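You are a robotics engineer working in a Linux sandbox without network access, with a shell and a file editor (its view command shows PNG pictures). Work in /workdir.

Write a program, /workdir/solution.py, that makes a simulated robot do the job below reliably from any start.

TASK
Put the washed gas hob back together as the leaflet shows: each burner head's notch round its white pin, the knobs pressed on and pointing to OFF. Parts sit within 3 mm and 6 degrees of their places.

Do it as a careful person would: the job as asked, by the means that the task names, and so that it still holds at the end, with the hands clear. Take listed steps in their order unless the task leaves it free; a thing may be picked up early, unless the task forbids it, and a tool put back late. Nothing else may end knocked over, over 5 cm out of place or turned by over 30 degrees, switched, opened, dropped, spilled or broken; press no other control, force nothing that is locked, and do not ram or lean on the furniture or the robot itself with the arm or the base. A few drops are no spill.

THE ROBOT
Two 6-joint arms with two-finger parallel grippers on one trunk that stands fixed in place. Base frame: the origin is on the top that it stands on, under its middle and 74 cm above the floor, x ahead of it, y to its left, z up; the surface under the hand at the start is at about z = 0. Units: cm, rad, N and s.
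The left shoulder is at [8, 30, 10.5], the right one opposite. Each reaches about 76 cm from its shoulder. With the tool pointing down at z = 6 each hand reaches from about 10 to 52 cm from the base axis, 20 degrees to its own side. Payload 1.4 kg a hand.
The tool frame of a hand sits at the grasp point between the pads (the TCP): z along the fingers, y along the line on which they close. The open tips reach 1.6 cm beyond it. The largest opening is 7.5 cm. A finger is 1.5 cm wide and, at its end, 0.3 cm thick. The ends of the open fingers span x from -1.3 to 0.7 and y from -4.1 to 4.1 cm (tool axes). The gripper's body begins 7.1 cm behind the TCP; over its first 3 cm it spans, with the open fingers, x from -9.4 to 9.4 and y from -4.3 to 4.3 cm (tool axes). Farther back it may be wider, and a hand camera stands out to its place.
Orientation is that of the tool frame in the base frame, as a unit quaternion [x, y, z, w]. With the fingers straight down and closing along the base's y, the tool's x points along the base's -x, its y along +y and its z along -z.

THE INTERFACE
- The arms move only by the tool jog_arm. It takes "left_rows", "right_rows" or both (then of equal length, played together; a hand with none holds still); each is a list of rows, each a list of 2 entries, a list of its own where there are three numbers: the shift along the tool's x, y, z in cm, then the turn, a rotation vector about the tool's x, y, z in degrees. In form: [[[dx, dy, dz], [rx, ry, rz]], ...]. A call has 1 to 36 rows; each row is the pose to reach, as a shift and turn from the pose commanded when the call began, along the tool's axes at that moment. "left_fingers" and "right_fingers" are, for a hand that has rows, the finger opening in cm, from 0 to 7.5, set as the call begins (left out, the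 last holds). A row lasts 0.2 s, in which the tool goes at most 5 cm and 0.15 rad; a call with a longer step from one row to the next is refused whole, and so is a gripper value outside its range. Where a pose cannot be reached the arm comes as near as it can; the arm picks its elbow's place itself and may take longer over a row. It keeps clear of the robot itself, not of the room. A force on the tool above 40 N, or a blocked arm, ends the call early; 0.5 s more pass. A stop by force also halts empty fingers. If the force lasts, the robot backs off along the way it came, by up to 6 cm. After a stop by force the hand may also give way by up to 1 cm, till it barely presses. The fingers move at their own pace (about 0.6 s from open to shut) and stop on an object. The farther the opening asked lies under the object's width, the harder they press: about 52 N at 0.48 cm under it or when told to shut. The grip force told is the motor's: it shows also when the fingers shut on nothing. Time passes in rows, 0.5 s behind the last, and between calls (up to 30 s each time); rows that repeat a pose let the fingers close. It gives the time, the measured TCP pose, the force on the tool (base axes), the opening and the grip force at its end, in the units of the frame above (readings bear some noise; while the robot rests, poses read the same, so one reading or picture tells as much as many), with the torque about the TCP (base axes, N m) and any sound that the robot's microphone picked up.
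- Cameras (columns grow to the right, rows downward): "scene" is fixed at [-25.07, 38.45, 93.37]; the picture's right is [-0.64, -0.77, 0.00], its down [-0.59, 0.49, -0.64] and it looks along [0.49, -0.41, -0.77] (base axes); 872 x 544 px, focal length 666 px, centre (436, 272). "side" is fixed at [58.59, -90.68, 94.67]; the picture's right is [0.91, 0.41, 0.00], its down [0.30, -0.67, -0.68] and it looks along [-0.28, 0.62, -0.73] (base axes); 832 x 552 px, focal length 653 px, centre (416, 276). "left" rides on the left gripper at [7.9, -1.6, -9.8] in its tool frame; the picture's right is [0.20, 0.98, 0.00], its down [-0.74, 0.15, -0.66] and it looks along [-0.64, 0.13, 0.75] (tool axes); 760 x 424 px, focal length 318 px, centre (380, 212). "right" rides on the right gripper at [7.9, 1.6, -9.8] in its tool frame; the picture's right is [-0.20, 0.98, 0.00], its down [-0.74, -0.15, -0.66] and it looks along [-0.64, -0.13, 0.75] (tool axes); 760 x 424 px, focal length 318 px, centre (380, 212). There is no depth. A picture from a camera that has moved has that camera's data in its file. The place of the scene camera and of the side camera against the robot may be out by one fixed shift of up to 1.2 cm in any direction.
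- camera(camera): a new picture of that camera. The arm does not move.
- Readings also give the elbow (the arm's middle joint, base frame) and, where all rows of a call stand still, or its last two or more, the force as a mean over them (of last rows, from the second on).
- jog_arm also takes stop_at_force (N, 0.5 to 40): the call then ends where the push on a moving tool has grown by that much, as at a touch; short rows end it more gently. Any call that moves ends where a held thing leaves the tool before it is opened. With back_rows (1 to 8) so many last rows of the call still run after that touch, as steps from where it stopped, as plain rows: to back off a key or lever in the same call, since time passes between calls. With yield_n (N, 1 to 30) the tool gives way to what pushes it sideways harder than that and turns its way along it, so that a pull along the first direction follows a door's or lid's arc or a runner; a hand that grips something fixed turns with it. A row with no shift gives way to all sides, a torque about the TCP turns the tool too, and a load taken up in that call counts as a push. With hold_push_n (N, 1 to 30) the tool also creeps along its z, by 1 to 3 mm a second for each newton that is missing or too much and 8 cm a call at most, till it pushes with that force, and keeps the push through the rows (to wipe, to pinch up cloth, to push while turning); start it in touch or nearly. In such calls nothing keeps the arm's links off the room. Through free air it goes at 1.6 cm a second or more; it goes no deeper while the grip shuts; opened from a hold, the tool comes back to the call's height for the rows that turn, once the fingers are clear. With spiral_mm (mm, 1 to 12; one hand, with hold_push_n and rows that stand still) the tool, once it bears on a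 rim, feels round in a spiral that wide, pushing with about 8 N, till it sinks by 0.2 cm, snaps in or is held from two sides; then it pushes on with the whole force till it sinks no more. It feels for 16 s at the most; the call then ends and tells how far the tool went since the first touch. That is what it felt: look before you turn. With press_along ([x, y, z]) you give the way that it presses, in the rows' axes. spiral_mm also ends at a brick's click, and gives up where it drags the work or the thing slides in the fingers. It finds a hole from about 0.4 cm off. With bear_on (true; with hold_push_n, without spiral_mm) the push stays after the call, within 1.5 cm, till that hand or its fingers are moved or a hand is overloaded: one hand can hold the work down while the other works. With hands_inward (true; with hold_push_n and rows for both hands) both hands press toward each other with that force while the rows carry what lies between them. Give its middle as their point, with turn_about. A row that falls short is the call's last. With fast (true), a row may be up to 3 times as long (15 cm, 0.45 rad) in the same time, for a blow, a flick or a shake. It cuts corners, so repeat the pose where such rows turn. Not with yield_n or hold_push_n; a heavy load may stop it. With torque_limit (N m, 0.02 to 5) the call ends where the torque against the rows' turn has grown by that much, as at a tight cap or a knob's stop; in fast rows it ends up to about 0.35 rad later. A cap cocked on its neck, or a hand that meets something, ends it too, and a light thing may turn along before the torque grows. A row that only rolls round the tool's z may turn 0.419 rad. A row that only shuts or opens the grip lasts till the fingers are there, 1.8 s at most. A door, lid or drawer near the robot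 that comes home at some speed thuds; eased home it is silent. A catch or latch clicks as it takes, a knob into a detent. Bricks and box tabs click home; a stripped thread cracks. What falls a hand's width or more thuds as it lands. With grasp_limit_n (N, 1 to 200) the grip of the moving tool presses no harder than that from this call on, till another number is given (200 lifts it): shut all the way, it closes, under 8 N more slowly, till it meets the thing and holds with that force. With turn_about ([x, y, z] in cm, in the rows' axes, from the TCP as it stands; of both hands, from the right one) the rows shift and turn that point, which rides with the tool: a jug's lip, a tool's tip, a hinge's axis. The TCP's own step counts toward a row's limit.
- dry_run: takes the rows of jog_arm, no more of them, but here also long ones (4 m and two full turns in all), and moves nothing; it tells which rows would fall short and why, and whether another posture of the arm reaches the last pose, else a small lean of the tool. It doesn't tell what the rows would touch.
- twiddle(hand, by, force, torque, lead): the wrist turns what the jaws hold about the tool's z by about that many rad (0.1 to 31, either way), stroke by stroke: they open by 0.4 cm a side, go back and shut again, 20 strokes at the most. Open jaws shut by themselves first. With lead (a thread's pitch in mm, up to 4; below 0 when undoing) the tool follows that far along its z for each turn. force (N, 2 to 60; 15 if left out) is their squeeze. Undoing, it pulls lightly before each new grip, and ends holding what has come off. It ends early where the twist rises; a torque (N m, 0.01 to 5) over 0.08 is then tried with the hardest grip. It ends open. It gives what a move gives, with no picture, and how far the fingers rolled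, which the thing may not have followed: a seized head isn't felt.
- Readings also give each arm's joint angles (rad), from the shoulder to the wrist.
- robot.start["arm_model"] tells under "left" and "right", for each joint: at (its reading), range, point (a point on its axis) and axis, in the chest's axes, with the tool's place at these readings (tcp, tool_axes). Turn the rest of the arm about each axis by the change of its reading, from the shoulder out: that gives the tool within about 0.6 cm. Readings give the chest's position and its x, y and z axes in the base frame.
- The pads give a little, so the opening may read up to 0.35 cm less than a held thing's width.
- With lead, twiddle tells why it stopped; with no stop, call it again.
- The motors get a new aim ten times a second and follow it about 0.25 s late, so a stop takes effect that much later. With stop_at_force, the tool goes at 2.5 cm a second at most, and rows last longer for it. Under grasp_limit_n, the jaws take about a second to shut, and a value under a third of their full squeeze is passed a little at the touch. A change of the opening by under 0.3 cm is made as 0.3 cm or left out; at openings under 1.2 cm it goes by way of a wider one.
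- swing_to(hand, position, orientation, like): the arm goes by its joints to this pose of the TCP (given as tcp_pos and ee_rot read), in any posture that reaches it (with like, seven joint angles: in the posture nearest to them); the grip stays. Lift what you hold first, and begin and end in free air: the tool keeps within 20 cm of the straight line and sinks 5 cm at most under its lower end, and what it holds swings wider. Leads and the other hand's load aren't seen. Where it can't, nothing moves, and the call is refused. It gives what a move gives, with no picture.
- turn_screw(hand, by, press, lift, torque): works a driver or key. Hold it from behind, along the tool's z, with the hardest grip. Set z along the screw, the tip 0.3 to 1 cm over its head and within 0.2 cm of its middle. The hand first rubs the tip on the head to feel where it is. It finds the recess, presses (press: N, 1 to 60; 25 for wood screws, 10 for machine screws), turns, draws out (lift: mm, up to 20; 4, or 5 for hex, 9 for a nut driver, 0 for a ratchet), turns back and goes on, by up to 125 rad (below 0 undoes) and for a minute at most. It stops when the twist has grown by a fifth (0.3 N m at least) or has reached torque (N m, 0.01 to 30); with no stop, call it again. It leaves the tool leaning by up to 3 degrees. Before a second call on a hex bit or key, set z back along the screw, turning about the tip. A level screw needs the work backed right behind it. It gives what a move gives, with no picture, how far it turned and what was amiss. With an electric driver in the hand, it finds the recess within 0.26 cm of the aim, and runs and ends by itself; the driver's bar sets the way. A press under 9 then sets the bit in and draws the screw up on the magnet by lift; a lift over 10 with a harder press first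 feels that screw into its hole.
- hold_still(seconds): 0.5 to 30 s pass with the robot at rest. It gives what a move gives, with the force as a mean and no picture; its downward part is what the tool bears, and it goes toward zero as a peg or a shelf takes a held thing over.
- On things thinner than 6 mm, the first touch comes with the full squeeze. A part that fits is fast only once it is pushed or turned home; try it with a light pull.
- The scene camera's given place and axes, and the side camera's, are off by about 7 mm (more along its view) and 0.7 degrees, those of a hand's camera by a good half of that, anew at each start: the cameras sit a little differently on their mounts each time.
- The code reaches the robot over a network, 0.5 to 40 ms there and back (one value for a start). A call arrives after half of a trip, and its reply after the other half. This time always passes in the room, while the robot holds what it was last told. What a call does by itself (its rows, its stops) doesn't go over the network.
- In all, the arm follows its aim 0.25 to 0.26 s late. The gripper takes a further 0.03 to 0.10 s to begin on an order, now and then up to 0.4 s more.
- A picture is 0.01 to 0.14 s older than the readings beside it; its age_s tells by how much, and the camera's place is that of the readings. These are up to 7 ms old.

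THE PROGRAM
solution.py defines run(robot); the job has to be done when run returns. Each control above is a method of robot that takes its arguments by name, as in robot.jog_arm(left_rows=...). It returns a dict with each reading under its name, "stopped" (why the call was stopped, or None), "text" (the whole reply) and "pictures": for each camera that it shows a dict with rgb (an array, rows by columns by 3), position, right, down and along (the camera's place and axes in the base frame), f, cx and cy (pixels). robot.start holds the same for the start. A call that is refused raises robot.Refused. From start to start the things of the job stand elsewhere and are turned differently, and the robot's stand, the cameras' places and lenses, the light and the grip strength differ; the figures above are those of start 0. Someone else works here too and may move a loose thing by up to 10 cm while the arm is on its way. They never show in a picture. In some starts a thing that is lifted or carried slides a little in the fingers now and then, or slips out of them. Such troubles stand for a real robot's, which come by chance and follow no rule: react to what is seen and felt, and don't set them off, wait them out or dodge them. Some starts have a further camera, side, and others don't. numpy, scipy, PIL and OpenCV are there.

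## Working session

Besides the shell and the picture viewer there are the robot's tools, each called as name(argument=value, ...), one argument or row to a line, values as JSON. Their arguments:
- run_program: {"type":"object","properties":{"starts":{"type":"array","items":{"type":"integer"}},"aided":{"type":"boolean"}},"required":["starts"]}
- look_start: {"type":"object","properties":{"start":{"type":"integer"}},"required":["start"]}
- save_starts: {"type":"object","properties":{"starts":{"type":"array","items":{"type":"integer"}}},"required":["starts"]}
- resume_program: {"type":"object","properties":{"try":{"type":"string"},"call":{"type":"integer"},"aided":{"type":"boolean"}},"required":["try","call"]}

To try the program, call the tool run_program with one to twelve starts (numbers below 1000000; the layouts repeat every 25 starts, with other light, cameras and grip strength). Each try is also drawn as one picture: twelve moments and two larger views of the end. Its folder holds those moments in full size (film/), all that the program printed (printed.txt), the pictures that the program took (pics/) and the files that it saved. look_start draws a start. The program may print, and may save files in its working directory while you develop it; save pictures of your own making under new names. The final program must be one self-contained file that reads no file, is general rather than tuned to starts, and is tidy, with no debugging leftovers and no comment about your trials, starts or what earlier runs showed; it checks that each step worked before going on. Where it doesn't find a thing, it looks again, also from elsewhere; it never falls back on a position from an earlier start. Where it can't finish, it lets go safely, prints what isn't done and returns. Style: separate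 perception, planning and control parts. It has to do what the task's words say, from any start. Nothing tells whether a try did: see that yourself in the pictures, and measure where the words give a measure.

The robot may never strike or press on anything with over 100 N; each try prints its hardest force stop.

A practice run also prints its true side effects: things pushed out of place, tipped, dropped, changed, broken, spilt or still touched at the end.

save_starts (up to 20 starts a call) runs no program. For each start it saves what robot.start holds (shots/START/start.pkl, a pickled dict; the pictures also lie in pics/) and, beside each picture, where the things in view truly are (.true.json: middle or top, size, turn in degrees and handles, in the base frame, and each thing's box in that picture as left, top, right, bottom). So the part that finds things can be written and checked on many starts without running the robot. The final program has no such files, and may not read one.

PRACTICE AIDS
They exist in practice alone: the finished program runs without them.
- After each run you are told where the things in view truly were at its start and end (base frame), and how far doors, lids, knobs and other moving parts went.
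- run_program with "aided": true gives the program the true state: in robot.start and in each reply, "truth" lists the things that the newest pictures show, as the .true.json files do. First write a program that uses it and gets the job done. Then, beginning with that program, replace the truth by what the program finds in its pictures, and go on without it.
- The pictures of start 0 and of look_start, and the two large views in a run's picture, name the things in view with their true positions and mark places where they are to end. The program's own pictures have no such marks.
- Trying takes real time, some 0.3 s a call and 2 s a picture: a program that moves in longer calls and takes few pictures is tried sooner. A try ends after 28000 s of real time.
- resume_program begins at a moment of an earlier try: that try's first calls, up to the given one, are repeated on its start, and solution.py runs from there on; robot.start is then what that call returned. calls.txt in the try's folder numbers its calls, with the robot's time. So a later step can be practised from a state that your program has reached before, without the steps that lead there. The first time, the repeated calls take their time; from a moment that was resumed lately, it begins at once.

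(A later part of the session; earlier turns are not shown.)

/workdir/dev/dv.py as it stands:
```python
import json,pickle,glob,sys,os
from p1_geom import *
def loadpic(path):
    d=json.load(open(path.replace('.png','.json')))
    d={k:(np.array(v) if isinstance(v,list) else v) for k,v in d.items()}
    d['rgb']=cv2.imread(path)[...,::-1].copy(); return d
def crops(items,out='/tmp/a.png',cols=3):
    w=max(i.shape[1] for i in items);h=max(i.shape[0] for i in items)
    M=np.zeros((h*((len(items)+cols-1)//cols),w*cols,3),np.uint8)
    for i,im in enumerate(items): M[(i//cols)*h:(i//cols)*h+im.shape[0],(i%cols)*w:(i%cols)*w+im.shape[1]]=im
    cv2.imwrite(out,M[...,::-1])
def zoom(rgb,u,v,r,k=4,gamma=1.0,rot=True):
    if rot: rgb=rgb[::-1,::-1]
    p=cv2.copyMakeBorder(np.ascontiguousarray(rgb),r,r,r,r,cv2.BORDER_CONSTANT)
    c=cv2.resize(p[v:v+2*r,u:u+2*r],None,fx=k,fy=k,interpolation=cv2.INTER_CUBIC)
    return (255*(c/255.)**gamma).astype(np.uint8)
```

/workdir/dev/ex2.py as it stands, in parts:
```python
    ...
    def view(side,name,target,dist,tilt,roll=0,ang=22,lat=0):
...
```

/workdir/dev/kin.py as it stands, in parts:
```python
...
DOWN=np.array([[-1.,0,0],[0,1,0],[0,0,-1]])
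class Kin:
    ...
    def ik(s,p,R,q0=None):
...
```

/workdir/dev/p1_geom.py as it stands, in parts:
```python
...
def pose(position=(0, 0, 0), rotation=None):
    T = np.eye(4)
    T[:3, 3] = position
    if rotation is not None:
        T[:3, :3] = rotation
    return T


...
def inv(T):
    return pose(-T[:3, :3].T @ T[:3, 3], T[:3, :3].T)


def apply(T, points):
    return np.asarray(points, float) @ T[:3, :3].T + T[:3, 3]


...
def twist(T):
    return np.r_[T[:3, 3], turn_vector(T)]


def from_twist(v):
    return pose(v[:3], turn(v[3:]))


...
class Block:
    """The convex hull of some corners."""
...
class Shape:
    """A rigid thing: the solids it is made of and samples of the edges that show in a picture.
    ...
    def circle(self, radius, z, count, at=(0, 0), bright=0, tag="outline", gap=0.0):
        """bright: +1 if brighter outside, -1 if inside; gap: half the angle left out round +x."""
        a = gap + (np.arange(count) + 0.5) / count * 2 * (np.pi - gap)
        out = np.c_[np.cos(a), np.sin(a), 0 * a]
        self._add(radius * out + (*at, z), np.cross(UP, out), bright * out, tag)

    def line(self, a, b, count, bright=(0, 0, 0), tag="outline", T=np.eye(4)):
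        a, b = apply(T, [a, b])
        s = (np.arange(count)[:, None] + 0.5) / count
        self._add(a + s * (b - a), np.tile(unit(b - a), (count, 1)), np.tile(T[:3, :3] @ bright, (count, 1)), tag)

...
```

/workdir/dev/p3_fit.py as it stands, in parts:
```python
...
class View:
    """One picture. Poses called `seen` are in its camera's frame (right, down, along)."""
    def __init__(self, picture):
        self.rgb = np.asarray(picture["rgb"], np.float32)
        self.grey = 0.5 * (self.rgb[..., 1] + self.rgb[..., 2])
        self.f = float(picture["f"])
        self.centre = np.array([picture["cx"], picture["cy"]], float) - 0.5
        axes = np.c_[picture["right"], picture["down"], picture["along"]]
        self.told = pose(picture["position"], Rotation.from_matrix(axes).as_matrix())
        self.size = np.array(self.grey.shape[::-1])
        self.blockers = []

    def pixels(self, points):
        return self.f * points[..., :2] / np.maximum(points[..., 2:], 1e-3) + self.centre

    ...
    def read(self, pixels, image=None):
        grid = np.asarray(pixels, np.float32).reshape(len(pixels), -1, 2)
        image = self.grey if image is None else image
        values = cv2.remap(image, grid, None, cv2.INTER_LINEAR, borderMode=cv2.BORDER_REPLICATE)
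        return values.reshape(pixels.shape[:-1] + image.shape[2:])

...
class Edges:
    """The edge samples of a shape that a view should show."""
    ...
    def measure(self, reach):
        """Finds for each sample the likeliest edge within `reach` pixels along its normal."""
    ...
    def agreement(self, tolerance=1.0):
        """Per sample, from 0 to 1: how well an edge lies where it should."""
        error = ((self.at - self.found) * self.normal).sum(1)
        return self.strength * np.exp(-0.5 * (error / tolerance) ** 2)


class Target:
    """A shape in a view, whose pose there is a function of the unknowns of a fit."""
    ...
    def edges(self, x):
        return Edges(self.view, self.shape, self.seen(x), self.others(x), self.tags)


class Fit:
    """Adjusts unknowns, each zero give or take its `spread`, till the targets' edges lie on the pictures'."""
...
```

run_program(
  starts=[25],
  aided=true,
)

```text
start 25: the program ran to its end; ended at 219 s after 303 calls; force stops 0; side effects: none; picture: runs/004_start25/film.png
truly, at the start (base frame, cm): spill ring middle [34.0, 8.6, 0.9], turned -135.0 degrees; large burner head middle [21.4, -14.4, 1.3], turned 97.0 degrees; large burner cap middle [20.4, -22.9, 0.8], turned 177.0 degrees; pan support middle [56.7, 24.8, 3.1], turned 157.0 degrees; spill ring middle [37.2, -48.7, 0.9], turned -81.0 degrees; small burner head middle [18.8, -31.1, 1.3], turned -55.0 degrees; small burner cap middle [19.1, 19.8, 0.8], turned -8.0 degrees; pan support middle [15.1, -63.2, 3.1], turned 94.0 degrees; hob knob middle [48.7, 4.4, 1.5], turned 179.0 degrees; new spray plate middle [39.5, 50.5, 0.8], turned -90.0 degrees; hob leaflet middle [63.8, -23.9, 13.3], turned -92.0 degrees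; limescaled spray plate middle [28.5, 50.5, 0.8], turned -90.0 degrees; clamping knob middle [18.5, 51.5, 0.9], turned -90.0 degrees; spray head leaflet middle [56.4, 65.5, 13.3], turned -90.0 degrees
truly, at the end (base frame, cm): spill ring middle [34.0, 8.6, 0.9], turned -135.0 degrees; large burner head middle [21.4, -14.4, 1.3], turned 97.0 degrees; large burner cap middle [20.4, -22.9, 0.8], turned 177.0 degrees; pan support middle [56.7, 24.8, 3.1], turned 157.0 degrees; spill ring middle [37.2, -48.7, 0.9], turned -81.0 degrees; small burner head middle [18.8, -31.1, 1.3], turned -55.0 degrees; small burner cap middle [19.1, 19.8, 0.8], turned -8.0 degrees; pan support middle [15.1, -63.2, 3.1], turned 94.0 degrees; hob knob middle [48.7, 4.4, 1.5], turned 179.0 degrees; hob knob middle [14.9, -38.9, 1.5], turned 134.0 degrees; bearing ring middle [28.5, -81.0, 0.5], turned -90.0 degrees; limescaled spray plate middle [28.5, 50.5, 0.8], turned -90.0 degrees; new spray plate middle [39.5, 50.5, 0.8], turned -90.0 degrees; end plug middle [44.1, -80.7, 1.0], turned -65.0 degrees; clamping knob middle [18.5, 51.5, 0.9], turned -90.0 degrees; thumb nut middle [36.5, -85.0, 0.9], turned -90.0 degrees
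{'spill ring': [[34.0, 8.6, 0.9], [37.2, -48.7, 0.9]], 'large burner head': [[21.4, -14.4, 1.3]], 'large burner cap': [[20.4, -22.9, 0.8]], 'pan support': [[56.7, 24.8, 3.1], [15.1, -63.2, 3.1]], 'small burner head': [[18.8, -31.1, 1.3]], 'small burner cap': [[19.1, 19.8, 0.8]], 'hob knob': [[48.7, 4.4, 1.5]], 'new spray plate': [[39.5, 50.5, 0.8]], 'hob leaflet': [[63.8, -23.9, 13.3]], 'limescaled spray plate': [[28.5, 50.5, 0.8]], 'clamping knob': [[18.5, 51.5, 0.9]], 'spray head leaflet': [[56.4, 65.5, 13.3]]}
skip hob [ 43.6 -14.8  11.5] 1.3287784914605305
refused head_l it found no way there; nothing moved
refused cap_l it found no way there; nothing moved
refused cap_l it found no way there; nothing moved
refused head_s it found no way there; nothing moved
refused head_s it found no way there; nothing moved
refused head_s it found no way there; nothing moved
refused head_s it found no way there; nothing moved
refused knob it found no way there; nothing moved
refused knob it found no way there; nothing moved
refused knob it found no way there; nothing moved
refused knob it found no way there; nothing moved
refused cap_s it found no way there; nothing moved
refused cap_s it found no way there; nothing moved
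```

```bash
cd /workdir/dev; ls ../runs/004_start25; cat > f1.py <<'EOF'
from kin import *
import pickle
log,fl=pickle.load(open('../runs/004_start25/log.pkl','rb'))
st=pickle.load(open('../shots/0/start.pkl','rb')); k=Kin(st,'right')
np.set_printoptions(suppress=True,linewidth=200,precision=2)
print([(i,l['name']) for i,l in enumerate(log)][::3])
for i,(C,r) in enumerate(fl[:74]):
    if i%2==0 and i>1: continue
    q=np.array(r['right_joint angles'])[k.idx]
    qc,e=k.ik(C,DOWN,q)
    print(C,'err',np.array(r['right_tcp_pos'])-C,'dq',((q-qc)*1000).round().astype(int),'F',r['right_contact_force'])
EOF
python3 f1.py
```

```text
calls.txt
film
film.png
log.pkl
pics
printed.txt
solution.py
[(0, 'hob'), (3, 'hob'), (6, 'hob'), (9, 'hob'), (12, 'hob'), (15, 'via'), (18, 'head_l'), (21, 'cap_l'), (24, 'knob'), (27, 'support'), (30, 'ring'), (33, 'ring'), (36, 'cap_s'), (39, 'fingers'), (42, 'fingers'), (45, 'fingers'), (48, 'fingers')]
[ 43. -50.   9.] err [0.15 0.02 0.43] dq [ 0 -9 -3 -2 -7 -9] F [0.7, -0.7, 0.7]
[ 43. -50.   9.] err [0.15 0.03 0.41] dq [ 0 -9 -3 -2 -7 -9] F [-2.0, 1.7, -0.6]
[ 43.5 -50.    9. ] err [-0.06  0.06  0.21] dq [ -2 -16  20 -11  -5  -8] F [-7.8, 2.6, -3.4]
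[ 44. -50.   9.] err [-0.25 -0.06  0.13] dq [ -4 -28  42  -4  -5  -8] F [-9.5, 4.4, -3.7]
[ 44.5 -50.    9. ] err [-0.51 -0.01  0.1 ] dq [ -7 -56  98   3  -5  -9] F [-5.6, 2.2, -1.8]
[ 44. -50.   9.] err [-0.43  0.11 -0.57] dq [ -2 -28  75 -19  -2  -4] F [6.5, -2.0, 1.0]
[ 43.5 -50.    9. ] err [-0.37  0.2  -0.64] dq [ -1 -24  70 -38  -4  -2] F [5.8, -2.8, 3.1]
[ 43. -50.   9.] err [-0.33  0.35 -0.67] dq [  1 -19  63 -33  -4   3] F [5.5, -3.2, 1.6]
[ 42.5 -50.    9. ] err [-0.24  0.38 -0.61] dq [  5 -15  52 -29  -2   5] F [7.5, -4.2, 2.2]
[ 42. -50.   9.] err [-0.28  0.38 -0.54] dq [  4 -15  49 -25  -2   4] F [8.6, -3.1, 2.4]
[ 41.5 -50.    9. ] err [-0.19  0.38 -0.64] dq [  4 -11  44 -25  -2   6] F [4.7, -2.6, 1.7]
[ 42. -50.   9.] err [-0.35  0.23 -0.3 ] dq [  1 -32  65 -39  -2   1] F [-3.1, 1.8, -2.0]
[ 42.5 -50.    9. ] err [-0.42  0.14 -0.01] dq [ -2 -44  73 -43  -2  -4] F [-5.4, 3.3, -2.0]
[ 43. -50.   9.] err [-0.55  0.08  0.05] dq [ -4 -53  87 -49  -2  -7] F [-4.9, 1.5, -1.8]
[ 43.  -49.5   9. ] err [-0.29 -0.08  0.19] dq [ -5 -35  50 -31  -2  -9] F [-1.8, 0.2, -1.0]
[ 43. -49.   9.] err [-0.44 -0.07 -0.23] dq [ -6 -25  52 -28  -2 -12] F [3.8, -2.7, 1.5]
[ 43.  -48.5   9. ] err [-0.4   0.06 -0.61] dq [ -4 -15  53 -29  -4  -8] F [1.7, -2.0, 1.1]
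[ 43. -49.   9.] err [-0.31  0.32 -0.39] dq [  2 -25  61 -33  -2   2] F [-0.3, 0.4, -1.9]
[ 43.  -49.5   9. ] err [-0.26  0.36 -0.14] dq [  4 -37  69 -40  -2   5] F [-4.4, 3.1, -2.4]
[ 43. -50.   9.] err [-0.23  0.45  0.03] dq [  5 -47  79 -47  -2   7] F [-4.8, 2.3, -1.4]
[ 43.  -50.5   9. ] err [-0.37  0.41  0.02] dq [  3 -54  91 -51  -2   4] F [-3.5, 2.7, -1.9]
[ 43. -51.   9.] err [-0.3   0.45  0.1 ] dq [  6 -54  90 -50  -2   7] F [-5.0, 2.9, -2.2]
[ 43.  -51.5   9. ] err [-0.31  0.46  0.14] dq [  4 -55  91 -45  -2   6] F [-4.2, 3.2, -2.6]
[ 43. -51.   9.] err [-0.24  0.16  0.13] dq [  1 -42  67 -40  -2  -3] F [4.7, -2.8, 2.3]
[ 43.  -50.5   9. ] err [-0.45  0.01 -0.27] dq [ -4 -29  62 -30  -2  -8] F [4.0, -2.3, 1.8]
[ 43. -50.   9.] err [-0.52  0.13 -0.7 ] dq [ -2 -26  75 -42  -2  -6] F [7.2, -4.9, 2.8]
[ 43.  -50.    9.5] err [-0.52  0.12 -0.89] dq [ -4 -29  85 -48  -2  -6] F [-1.3, 0.7, -1.6]
[ 43. -50.  10.] err [-0.47  0.11 -0.78] dq [ -2 -33  92 -33  -2  -6] F [-3.5, 0.9, -2.5]
[ 43.  -50.   10.5] err [-0.48  0.07 -0.6 ] dq [ -4 -39  97  -9  -2  -6] F [-2.7, 0.3, -1.4]
[ 43. -50.  10.] err [-0.5   0.09 -0.31] dq [ -4 -35  75 -19  -2  -6] F [3.5, -3.0, 1.2]
[ 43.  -50.    9.5] err [-0.48  0.07 -0.35] dq [ -4 -29  66 -34  -2  -6] F [3.4, -2.0, 1.5]
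[ 43. -50.   9.] err [-0.46  0.01 -0.29] dq [ -6 -25  54 -28  -2  -6] F [0.7, -0.6, 0.0]
[ 43.  -50.    8.5] err [-0.39  0.08 -0.4 ] dq [ -2 -22  55 -29  -2  -6] F [4.0, -2.9, 1.8]
[ 43. -50.   8.] err [-0.36 -0.03 -0.35] dq [ -4 -18  46 -26  -2  -6] F [2.5, -0.9, 1.0]
[ 43.  -50.    7.5] err [-0.46  0.08 -0.52] dq [ -4 -19  53 -28  -2  -6] F [4.1, -2.3, 0.5]
[ 43. -50.   8.] err [-0.5   0.13 -0.91] dq [ -2 -20  72 -41  -2  -6] F [-1.3, 0.8, -0.6]
[ 43.  -50.    8.5] err [-0.42  0.11 -0.84] dq [ -2 -22  73 -43  -2  -6] F [-2.8, 0.2, -1.0]
[ 43. -50.   9.] err [-0.47  0.09 -0.76] dq [ -2 -26  77 -46  -2  -6] F [-1.2, 1.2, -2.0]
```

```bash
cd /workdir/dev; sed -i 's/fl\[:74\]/fl[74:]/; s/^print(\[.*$//' f1.py; sed -i "s/    if i%2==0 and i>1: continue/    if (i%2==0 and i>26): continue/; s/,'F',r\['right_contact_force'\]//" f1.py; python3 f1.py
```

```text
[ 28. -55.   8.] err [ 0.15 -0.03 -0.29] dq [ 2 14 -6  1  0  6]
[ 28. -55.   8.] err [ 0.14 -0.03 -0.29] dq [ 2 14 -6 -1  0  6]
[ 28.25 -55.     8.  ] err [-0.05  0.02 -0.3 ] dq [ 0  9  1 -1  0  2]
[ 28.5 -55.    8. ] err [-0.26  0.06 -0.29] dq [-3  2 11 -4  0 -3]
[ 28.75 -55.     8.  ] err [-0.27 -0.07 -0.07] dq [-6 -6 11 -5  0 -6]
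[ 29. -55.   8.] err [-0.41 -0.02 -0.01] dq [ -7 -13  17  -7   0  -9]
[ 29.25 -55.     8.  ] err [-0.36 -0.03  0.1 ] dq [ -7 -18  20 -10   0  -9]
[ 29.5 -55.    8. ] err [-0.18  0.03  0.06] dq [ -2 -15  16 -10   0  -6]
[ 29.25 -55.     8.  ] err [ 0.03 -0.02  0.06] dq [ 0 -8  8 -9  0 -2]
[ 29. -55.   8.] err [ 0.18 -0.09  0.07] dq [ 2 -3 -2 -6  0  3]
[ 28.75 -55.     8.  ] err [ 0.12 -0.02 -0.15] dq [ 2  4  0 -5  0  4]
[ 28.5 -55.    8. ] err [ 0.08  0.02 -0.32] dq [ 2 10 -1 -2  0  4]
[ 28.25 -55.     8.  ] err [ 0.03  0.   -0.36] dq [ 2 12  0 -1  0  5]
[ 28. -55.   8.] err [ 0.12  0.06 -0.3 ] dq [ 4 13 -2 -1  0  6]
[ 27.75 -55.     8.  ] err [ 0.09  0.05 -0.28] dq [ 2 13 -2  1  0  6]
[ 27.5 -55.    8. ] err [ 0.16 -0.01 -0.32] dq [ 4 16 -6  1  0  5]
[ 27.25 -55.     8.  ] err [ 0.19  0.07 -0.35] dq [ 5 15 -5  0  0  9]
[ 27. -55.   8.] err [ 0.22  0.07 -0.31] dq [ 7 15 -7  1  0  8]
[ 26.75 -55.     8.  ] err [ 0.17  0.06 -0.26] dq [ 5 13 -6  2  0  8]
[ 26.5 -55.    8. ] err [ 0.02  0.1  -0.27] dq [ 3 10  1  2  0  6]
[ 26.75 -55.     8.  ] err [-0.18  0.13 -0.27] dq [-1  3  8  0  2  1]
[ 27. -55.   8.] err [-0.35  0.21 -0.24] dq [-2 -4 17 -3  0 -2]
[ 27.25 -55.     8.  ] err [-0.33  0.04 -0.03] dq [-5 -8 14 -3  0 -5]
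[ 27.5 -55.    8. ] err [-0.37 -0.02 -0.06] dq [ -7 -10  16  -5   0  -9]
[ 27.75 -55.     8.  ] err [-0.3  -0.06 -0.01] dq [ -7 -12  15  -8   0  -8]
[ 28. -55.   8.] err [-0.35 -0.11  0.  ] dq [ -8 -12  16  -8   0 -10]
[ 28.   -54.75   8.  ] err [-0.15 -0.12  0.  ] dq [-4 -6  7 -6  0 -6]
[ 28.  -54.5   8. ] err [-0.05 -0.28 -0.01] dq [-6  1  0 -4  0 -8]
[ 28. -54.   8.] err [ 0.01 -0.41 -0.15] dq [ -7  12 -11  -1   0  -9]
[ 28.  -53.5   8. ] err [-0.11 -0.29 -0.28] dq [ -7  15  -7   1   0 -10]
[ 28. -54.   8.] err [-0.16  0.16 -0.28] dq [ 0  2 10 -1  0  0]
[ 28.  -54.5   8. ] err [-0.04  0.19  0.04] dq [ 4 -9 12 -6  0  4]
[ 28. -55.   8.] err [-0.01  0.22  0.01] dq [  4 -12  16  -8   0   8]
[ 28.  -55.5   8. ] err [0.08 0.19 0.07] dq [  5 -12  12  -9   0   9]
[ 28. -56.   8.] err [0.06 0.18 0.14] dq [  5 -13  10  -7   0   7]
[ 28.  -56.5   8. ] err [0.03 0.18 0.23] dq [  4 -13   8  -5   0   8]
[ 28. -56.   8.] err [ 0.08 -0.25  0.22] dq [-4 -1 -9  0  0 -2]
[ 28.  -55.5   8. ] err [-0.08 -0.37 -0.09] dq [ -9  12 -12   5   0  -9]
[ 28. -55.   8.] err [-0.18 -0.26 -0.26] dq [ -7  13  -6   3   0 -10]
[ 28.  -55.    8.5] err [-0.25 -0.16 -0.6 ] dq [ -8  13   7  -6   0 -10]
[ 28. -55.   9.] err [-0.3  -0.09 -0.73] dq [ -8  10  18 -13   0 -10]
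[ 28.  -55.    9.5] err [-0.22 -0.04 -0.62] dq [-5 10 14 -9  0 -8]
[ 28. -55.   9.] err [-0.17 -0.17 -0.15] dq [-6  8 -2  3  0 -8]
[ 28.  -55.    8.5] err [-0.16 -0.08 -0.11] dq [-5  6  0  3  0 -6]
[ 28. -55.   8.] err [-0.07 -0.02 -0.02] dq [-1  4 -2  5  0 -5]
[ 28.  -55.    7.5] err [-0.08 -0.04  0.09] dq [-1  1 -4  6  0 -3]
[ 28. -55.   7.] err [-0.09 -0.05  0.21] dq [-3 -2 -4  8  0 -3]
[ 28.  -55.    6.5] err [-0.03 -0.11  0.39] dq [-3 -5 -7  7  0 -5]
[ 28. -55.   7.] err [-0.07 -0.05 -0.09] dq [-3 -2  6 -8  0 -3]
[ 28.  -55.    7.5] err [-0.09 -0.05 -0.28] dq [ -3  -1  12 -11   0  -3]
[ 28. -55.   8.] err [-0.15  0.03 -0.35] dq [-1  2 11 -9  0 -3]
```

```bash
cd /workdir/dev; python3 - <<'EOF'
from dv import *
log,fl=pickle.load(open('../runs/004_start25/log.pkl','rb'))
F=[l for l in log if l['name']=='fingers' and l['side']=='right']
ims=[]
for l in (F[0],F[3],F[5]):
    print(l['reading']['right_gripper_width'])
    im=zoom(l['pic']['rgb'],380,160,270,2,0.45,rot=True)[220:800].copy()
    for u in range(150,650,50): cv2.putText(im,str(u),((u-110)*2-12,575),0,0.45,(255,0,0)); cv2.line(im,((u-110)*2,555),((u-110)*2,562),(255,0,0))
    for v in range(50,290,50): cv2.putText(im,str(v),(8,v*2+4),0,0.45,(255,0,0)); cv2.line(im,(0,v*2),(6,v*2),(255,0,0))
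    ims.append(im)
crops(ims,cols=1)
for l in log[-12::6]:
    s=l['side'];r=l['reading'];p=l['pic']
    T=pose(r[s+'_tcp_pos'],Rotation.from_quat(r[s+'_ee_rot']).as_matrix())
    C=pose(p['position'],np.c_[p['right'],p['down'],p['along']]); print(s,(inv(T)@C).round(3)[:3].T.tolist())
EOF
```

```text
7.5
3.0
0.0
left [[0.204, 0.979, -0.0], [-0.738, 0.154, -0.657], [-0.643, 0.134, 0.754], [7.873, -1.624, -9.977]]
right [[-0.201, 0.98, 0.001], [-0.739, -0.151, -0.657], [-0.643, -0.133, 0.754], [7.87, 1.689, -9.733]]
```

View /tmp/a.png

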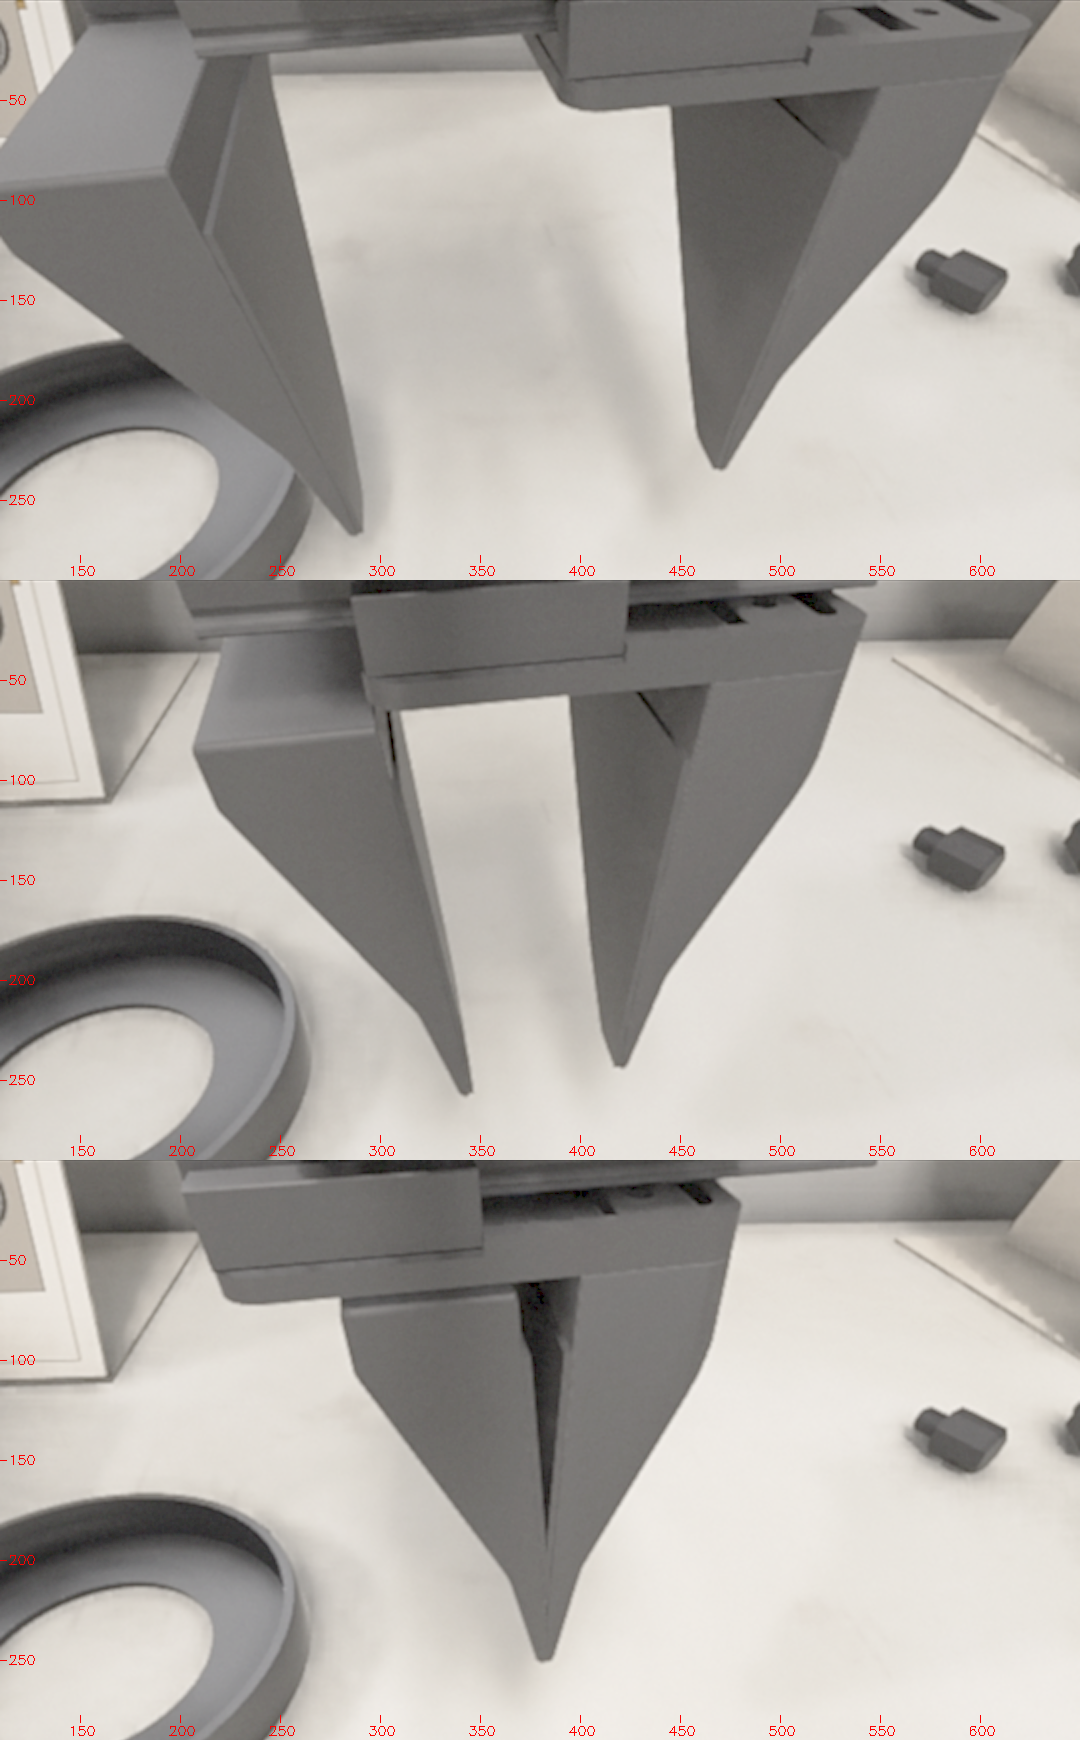

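```bash
cd /workdir/dev; cat >> dv.py <<'EOF'
def tool_of(r,s): return pose(r[s+'_tcp_pos'],Rotation.from_quat(r[s+'_ee_rot']).as_matrix())
np.set_printoptions(suppress=True,linewidth=200,precision=2)
def overlay(view,edges_list,k=2,found=False,gamma=0.7):
    im=cv2.resize((255*(view.rgb/255)**gamma).astype(np.uint8),None,fx=k,fy=k,interpolation=cv2.INTER_CUBIC)
    for e in edges_list:
        ag=e.agreement() if hasattr(e,'found') else np.ones(len(e.at))
        for p,a in zip(e.at,ag):
            cv2.circle(im,tuple(np.round(((p+.5)*k-.5)*8).astype(int)),8,(0,255,0) if a>0.4 else (255,0,0),-1,cv2.LINE_AA,3)
    return im
EOF
python3 - <<'EOF'
from dv import *
exec(open('p3_fit.py').read())
from scipy.optimize import least_squares
log,fl=pickle.load(open('../runs/004_start25/log.pkl','rb'))
l=[l for l in log if l['name']=='fingers' and l['side']=='right'][0]
v=View(l['pic']); X=inv(tool_of(l['reading'],'right'))@v.told
pts={'L tip':(1,[(7.5,288,267),(3,343,256),(0,380,250)]),'L kink':(1,[(3,318,216),(0,365,211)]),'L low':(1,[(7.5,117,127),(3,218,113),(0,288,107)]),
'L top':(1,[(3,207,84),(0,281,78)]),'L in':(1,[(7.5,194,84),(3,297,74),(0,368,66)]),'L padtop':(1,[(7.5,213,116),(0,376,97)]),
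'R tip':(-1,[(7.5,470,234),(3,420,243),(0,384,250)]),'R kink':(-1,[(7.5,499,189),(3,442,199),(0,400,204)]),'R low':(-1,[(7.5,585,89),(3,516,95),(0,465,101)]),'R back':(-1,[(7.5,459,214),(3,411,226)]),
'R padtop':(-1,[(7.5,532,80),(3,454,88),(0,394,95)]),'R slider':(-1,[(7.5,626,11),(3,543,18),(0,481,22)]),'R slider2':(-1,[(7.5,398,54),(3,300,64),(0,228,71)])}
for n,(s,o) in pts.items():
    def res(p): return np.concatenate([v.pixels(apply(inv(X),p+[0,s*w/2,0]))-[759.5-a,423.5-b] for w,a,b in o])
    r=least_squares(res,np.array([0,0,-2.]));print(n,r.x,r.fun.round(1))
XS={'left':[],'right':[]}
for s in range(25):
    d=pickle.load(open(f'../shots/{s}/start.pkl','rb'))
    for side in XS:
        XS[side].append(twist(inv(tool_of(d,side))@View(d['pictures'][side]).told))
for side in XS: print(side,np.mean(XS[side],0).round(4).tolist(),np.std(XS[side],0).round(4).tolist())
EOF
```

```text
L tip [0.57 0.19 1.25] [ 0.4  0.9 -0.7 -0.5  0.3 -0.4]
L kink [ 1.12  0.79 -2.04] [-0.2 -1.   0.2  1.1]
L low [ 0.66  2.5  -5.63] [ 1.2  1.6 -2.9 -1.3  1.7 -0.4]
L top [ 0.96  2.42 -6.5 ] [-0.  -0.4  0.   0.4]
L in [ 0.69  0.53 -6.43] [ 1.1  0.7 -2.9  0.6  1.7 -1.3]
L padtop [ 0.89  0.35 -5.76] [ 0.1  0.9 -0.1 -0.9]
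R tip [0.65 0.02 1.09] [-0.3 -0.6  0.6 -0.2 -0.2  0.8]
R kink [ 0.61 -0.55 -1.46] [-0.4 -0.4  0.9  0.8 -0.5 -0.4]
R low [ 0.34 -2.31 -5.07] [-0.3  1.   0.9 -0.8 -0.6 -0.2]
R back [-0.42  0.11  1.09] [-0.3 -2.1  0.3  2. ]
R padtop [ 0.69 -0.17 -5.69] [-0.8 -0.   1.8 -0.5 -1.   0.5]
R slider [ 0.52 -2.18 -7.13] [-0.5 -0.1  1.1  0.4 -0.6 -0.2]
R slider2 [ 0.59  3.51 -6.59] [-0.4 -1.1  0.7  0.1 -0.3  0.9]
left [7.8615, -1.6266, -9.9682, -0.5995, -0.4878, 1.3041] [0.0182, 0.0155, 0.0319, 0.0014, 0.0011, 0.0011]
right [7.8751, 1.626, -9.7233, -0.5151, -0.6325, 1.6897] [0.0445, 0.0375, 0.0142, 0.0015, 0.0013, 0.0009]
```

```bash
cd /workdir/dev; cat > bundle.py <<'EOF'
from dv import *
exec(open('p3_fit.py').read())
def bundle(build,dims,free,obs,nx,spread,x=None,reaches=(5,3,2,2),dsig=0.5,verbose=True):
    """build(dims)->dict of shapes. obs: list of (view,shapename,seen(x),idx(list of x indices used),others(x,shapes),tags)"""
    x=np.zeros(nx) if x is None else x.copy(); d0=dict(dims); dims=dict(dims); nf=len(free)
    for reach in reaches:
        S=build(dims)
        E=[Edges(o[0],S[o[1]],o[2](x),o[4](x,S),o[5]).measure(reach) for o in obs]
        for scale in (reach/2,reach/4):
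            S=build(dims); Sd=[build({**dims,k:dims[k]+1e-3}) for k in free]
            H=np.diag(np.r_[1/np.asarray(spread)**2,np.ones(nf)/dsig**2]); g=H@np.r_[x,[dims[k]-d0[k] for k in free]]
            tot=[]
            for o,e in zip(obs,E):
                if not len(e.at): continue
                def res(sh,xx):
                    T=o[2](xx); P=sh[o[1]].edges(inv(T)[:3,3])[e.index,:3]
                    return ((o[0].pixels(apply(T,P))-e.found)*e.normal).sum(1)
                r=res(S,x); J=[]
                for i in o[3]:
                    xx=x.copy(); xx[i]+=1e-4; J.append((res(S,xx)-r)/1e-4)
                for s in Sd: J.append((res(s,x)-r)/1e-3)
                J=np.array(J); ii=np.r_[o[3],nx+np.arange(nf)].astype(int)
                w=e.strength/(1+(r/scale)**2)**2/0.49
                H[np.ix_(ii,ii)]+=(J*w)@J.T; g[ii]+=(J*w)@r; tot.append(r[e.strength>0.3])
            st=np.linalg.solve(H,g); x-=st[:nx]
            for i,k in enumerate(free): dims[k]-=st[nx+i]
        if verbose: print('reach',reach,'median |r|',np.median(np.abs(np.concatenate(tot))).round(3))
    sd=np.sqrt(np.diag(np.linalg.inv(H)))[nx:]
    if verbose: print(', '.join(f'{k}={dims[k]:.3f}'+(f'(±{s:.2f})' if s>0.02 else '') for k,s in zip(free,sd)))
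    S=build(dims)
    E=[Edges(o[0],S[o[1]],o[2](x),o[4](x,S),o[5]).measure(2) for o in obs]
    return dims,x,E
EOF
cat > gf.py <<'EOF'
from bundle import *
NOM={'left':from_twist(np.array([7.8615,-1.6266,-9.9682,-0.5995,-0.4878,1.3041])),'right':from_twist(np.array([7.8751,1.626,-9.7233,-0.5151,-0.6325,1.6897]))}
D=dict(zt=1.45,xf0=0.65,xb0=0.3,y0=0.2, z1=0.9,xb1=-0.5, z2=-1.6,xf2=0.7,y2=0.62,xb2=-2.3, z3=-5.4,xf3=0.7,y3=2.4,xb3=-5.0,i3=0.25)
def build(d):
    out={}
    for s in (1,-1):
        sh=Shape(dark=True)
        f=lambda a,b,t:a+(b-a)*t
        t=(d['z1']-d['zt'])/(d['z2']-d['zt'])
        lv=[(d['zt'],d['xb0'],d['xf0'],0,d['y0']),(d['z1'],d['xb1'],f(d['xf0'],d['xf2'],t),0,f(d['y0'],d['y2'],t)),(d['z2'],d['xb2'],d['xf2'],0,d['y2']),(d['z3'],d['xb3'],d['xf3'],d['i3'],d['y3'])]
        C=[np.array([(x,s*y,z) for x in (xb,xf) for y in (yi,yo)]) for z,xb,xf,yi,yo in lv]
        for a,b,n in zip(C,C[1:],(3,10,12)):
            sh.solids.append(Block(np.r_[a,b]))
            for i in range(4): sh.line(a[i],b[i],n)
        sh.line(C[0][0],C[0][1],2);sh.line(C[0][2],C[0][3],2);sh.line(C[0][0],C[0][2],1);sh.line(C[0][1],C[0][3],1)
        out[s]=sh
    return out
log,fl=pickle.load(open('../runs/004_start25/log.pkl','rb'))
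items=[]
for l in log:
    if l['name']=='fingers' and l['reading'][l['side']+'_gripper_width']>1: items.append(((25,l['side']),View(l['pic']),l['reading'][l['side']+'_gripper_width']))
for s in range(25):
    d=pickle.load(open(f'../shots/{s}/start.pkl','rb'))
    for side in NOM: items.append(((s,side),View(d['pictures'][side]),7.5))
keys=sorted({k for k,_,_ in items}); x=np.zeros(6*len(keys)); obs=[]
S=build(D); done=set()
for k,v,w in items:
    i=6*keys.index(k); N=NOM[k[1]]
    mk=lambda i,N,s,w:(lambda x:inv(N@from_twist(x[i:i+6]))@pose((0,s*w/2,0)))
    if k not in done:
        done.add(k); best=None
        for dx in (-.3,0,.3):
          for dy in (-.3,0,.3):
            f=Fit([Target(v,S[s],mk(0,N,s,w)) for s in (1,-1)],[.3]*3+[.005]*3,start=[dx,dy,0,0,0,0],reaches=(10,6,3))
            if best is None or f.score>best.score: best=f
        x[i:i+6]=best.x
    for s in (1,-1): obs.append((v,s,mk(i,N,s,w),list(range(i,i+6)),lambda x,S:(),None))
D,x,E=bundle(build,D,list(D),obs,len(x),([.25]*3+[.004]*3)*len(keys),x,reaches=(8,5,3,2,2,2),dsig=1)
for side in NOM:
    xs=np.array([x[6*i:6*i+6] for i,k in enumerate(keys) if k[1]==side]); print(side,(xs.mean(0)*[1,1,1,57,57,57]),xs.std(0)*[1,1,1,57,57,57])
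    print(' tool-frame shift',np.mean([ (NOM[side]@from_twist(a))[:3,3] for a in xs],0))
print(np.array([e.agreement().mean() for e in E]).round(1))
crops([overlay(obs[i][0],E[i:i+2],1)[::-1,::-1][:300,100:660] for i in (0,14,30,40)],cols=2)
pickle.dump((D,keys,x),open('finger.pkl','wb'))
EOF
time python3 gf.py
```

```text
reach 8 median |r| 0.393
reach 5 median |r| 0.271
reach 3 median |r| 0.201
reach 2 median |r| 0.176
reach 2 median |r| 0.17
reach 2 median |r| 0.17
zt=1.267(±0.04), xf0=0.661(±0.04), xb0=0.661(±0.04), y0=0.262, z1=1.282(±0.04), xb1=-0.521(±0.04), z2=-1.425(±0.04), xf2=0.680(±0.04), y2=0.745, xb2=-2.619(±0.04), z3=-5.173(±0.67), xf3=0.701(±0.04), y3=2.300(±0.28), xb3=-6.364(±0.67), i3=0.348(±0.06)
left [ 0.02 -0.06  0.13 -0.01  0.02 -0.01] [0.2  0.3  0.4  0.19 0.1  0.13]
 tool-frame shift [ 7.83 -1.6  -9.83]
right [ 0.07  0.05 -0.14  0.   -0.01  0.02] [0.25 0.24 0.45 0.15 0.11 0.2 ]
 tool-frame shift [ 7.91  1.71 -9.86]
[0.9 0.9 0.9 0.8 0.9 0.8 0.8 0.7 0.9 0.8 0.8 0.9 0.8 0.9 0.9 0.9 0.8 0.9 0.7 0.8 0.8 0.9 0.8 0.9 0.8 0.8 0.9 0.8 0.8 0.9 0.7 0.9 0.9 0.9 0.9 0.9 0.9 0.9 0.9 0.9 0.6 0.8 0.9 0.9 0.8 0.9 0.8 0.6 0.7
 0.9 0.9 0.8 0.8 0.8 0.9 0.9 0.9 0.9 0.8 0.9 0.8 0.9 0.9 0.9 0.9 0.9 0.8 0.1 0.8 0.8 0.9 0.9 0.8 0.9 0.4 0.5 0.8 0.9 0.4 0.4 0.8 0.7 0.9 0.9 0.9 0.9 0.8 0.9 0.  0.8 0.9 0.9 0.9 0.9 0.8 0.9 0.2 0.7
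 0.7 0.8 0.8 0.9 0.9 0.9 0.8 0.7 0.9 0.8 0.9 0.9 0.9 0.9 0.8 0.9 0.9 0.9 0.3 0.3 0.9 0.9]
real	0m15.086s
user	0m13.330s
sys	0m0.717s
```

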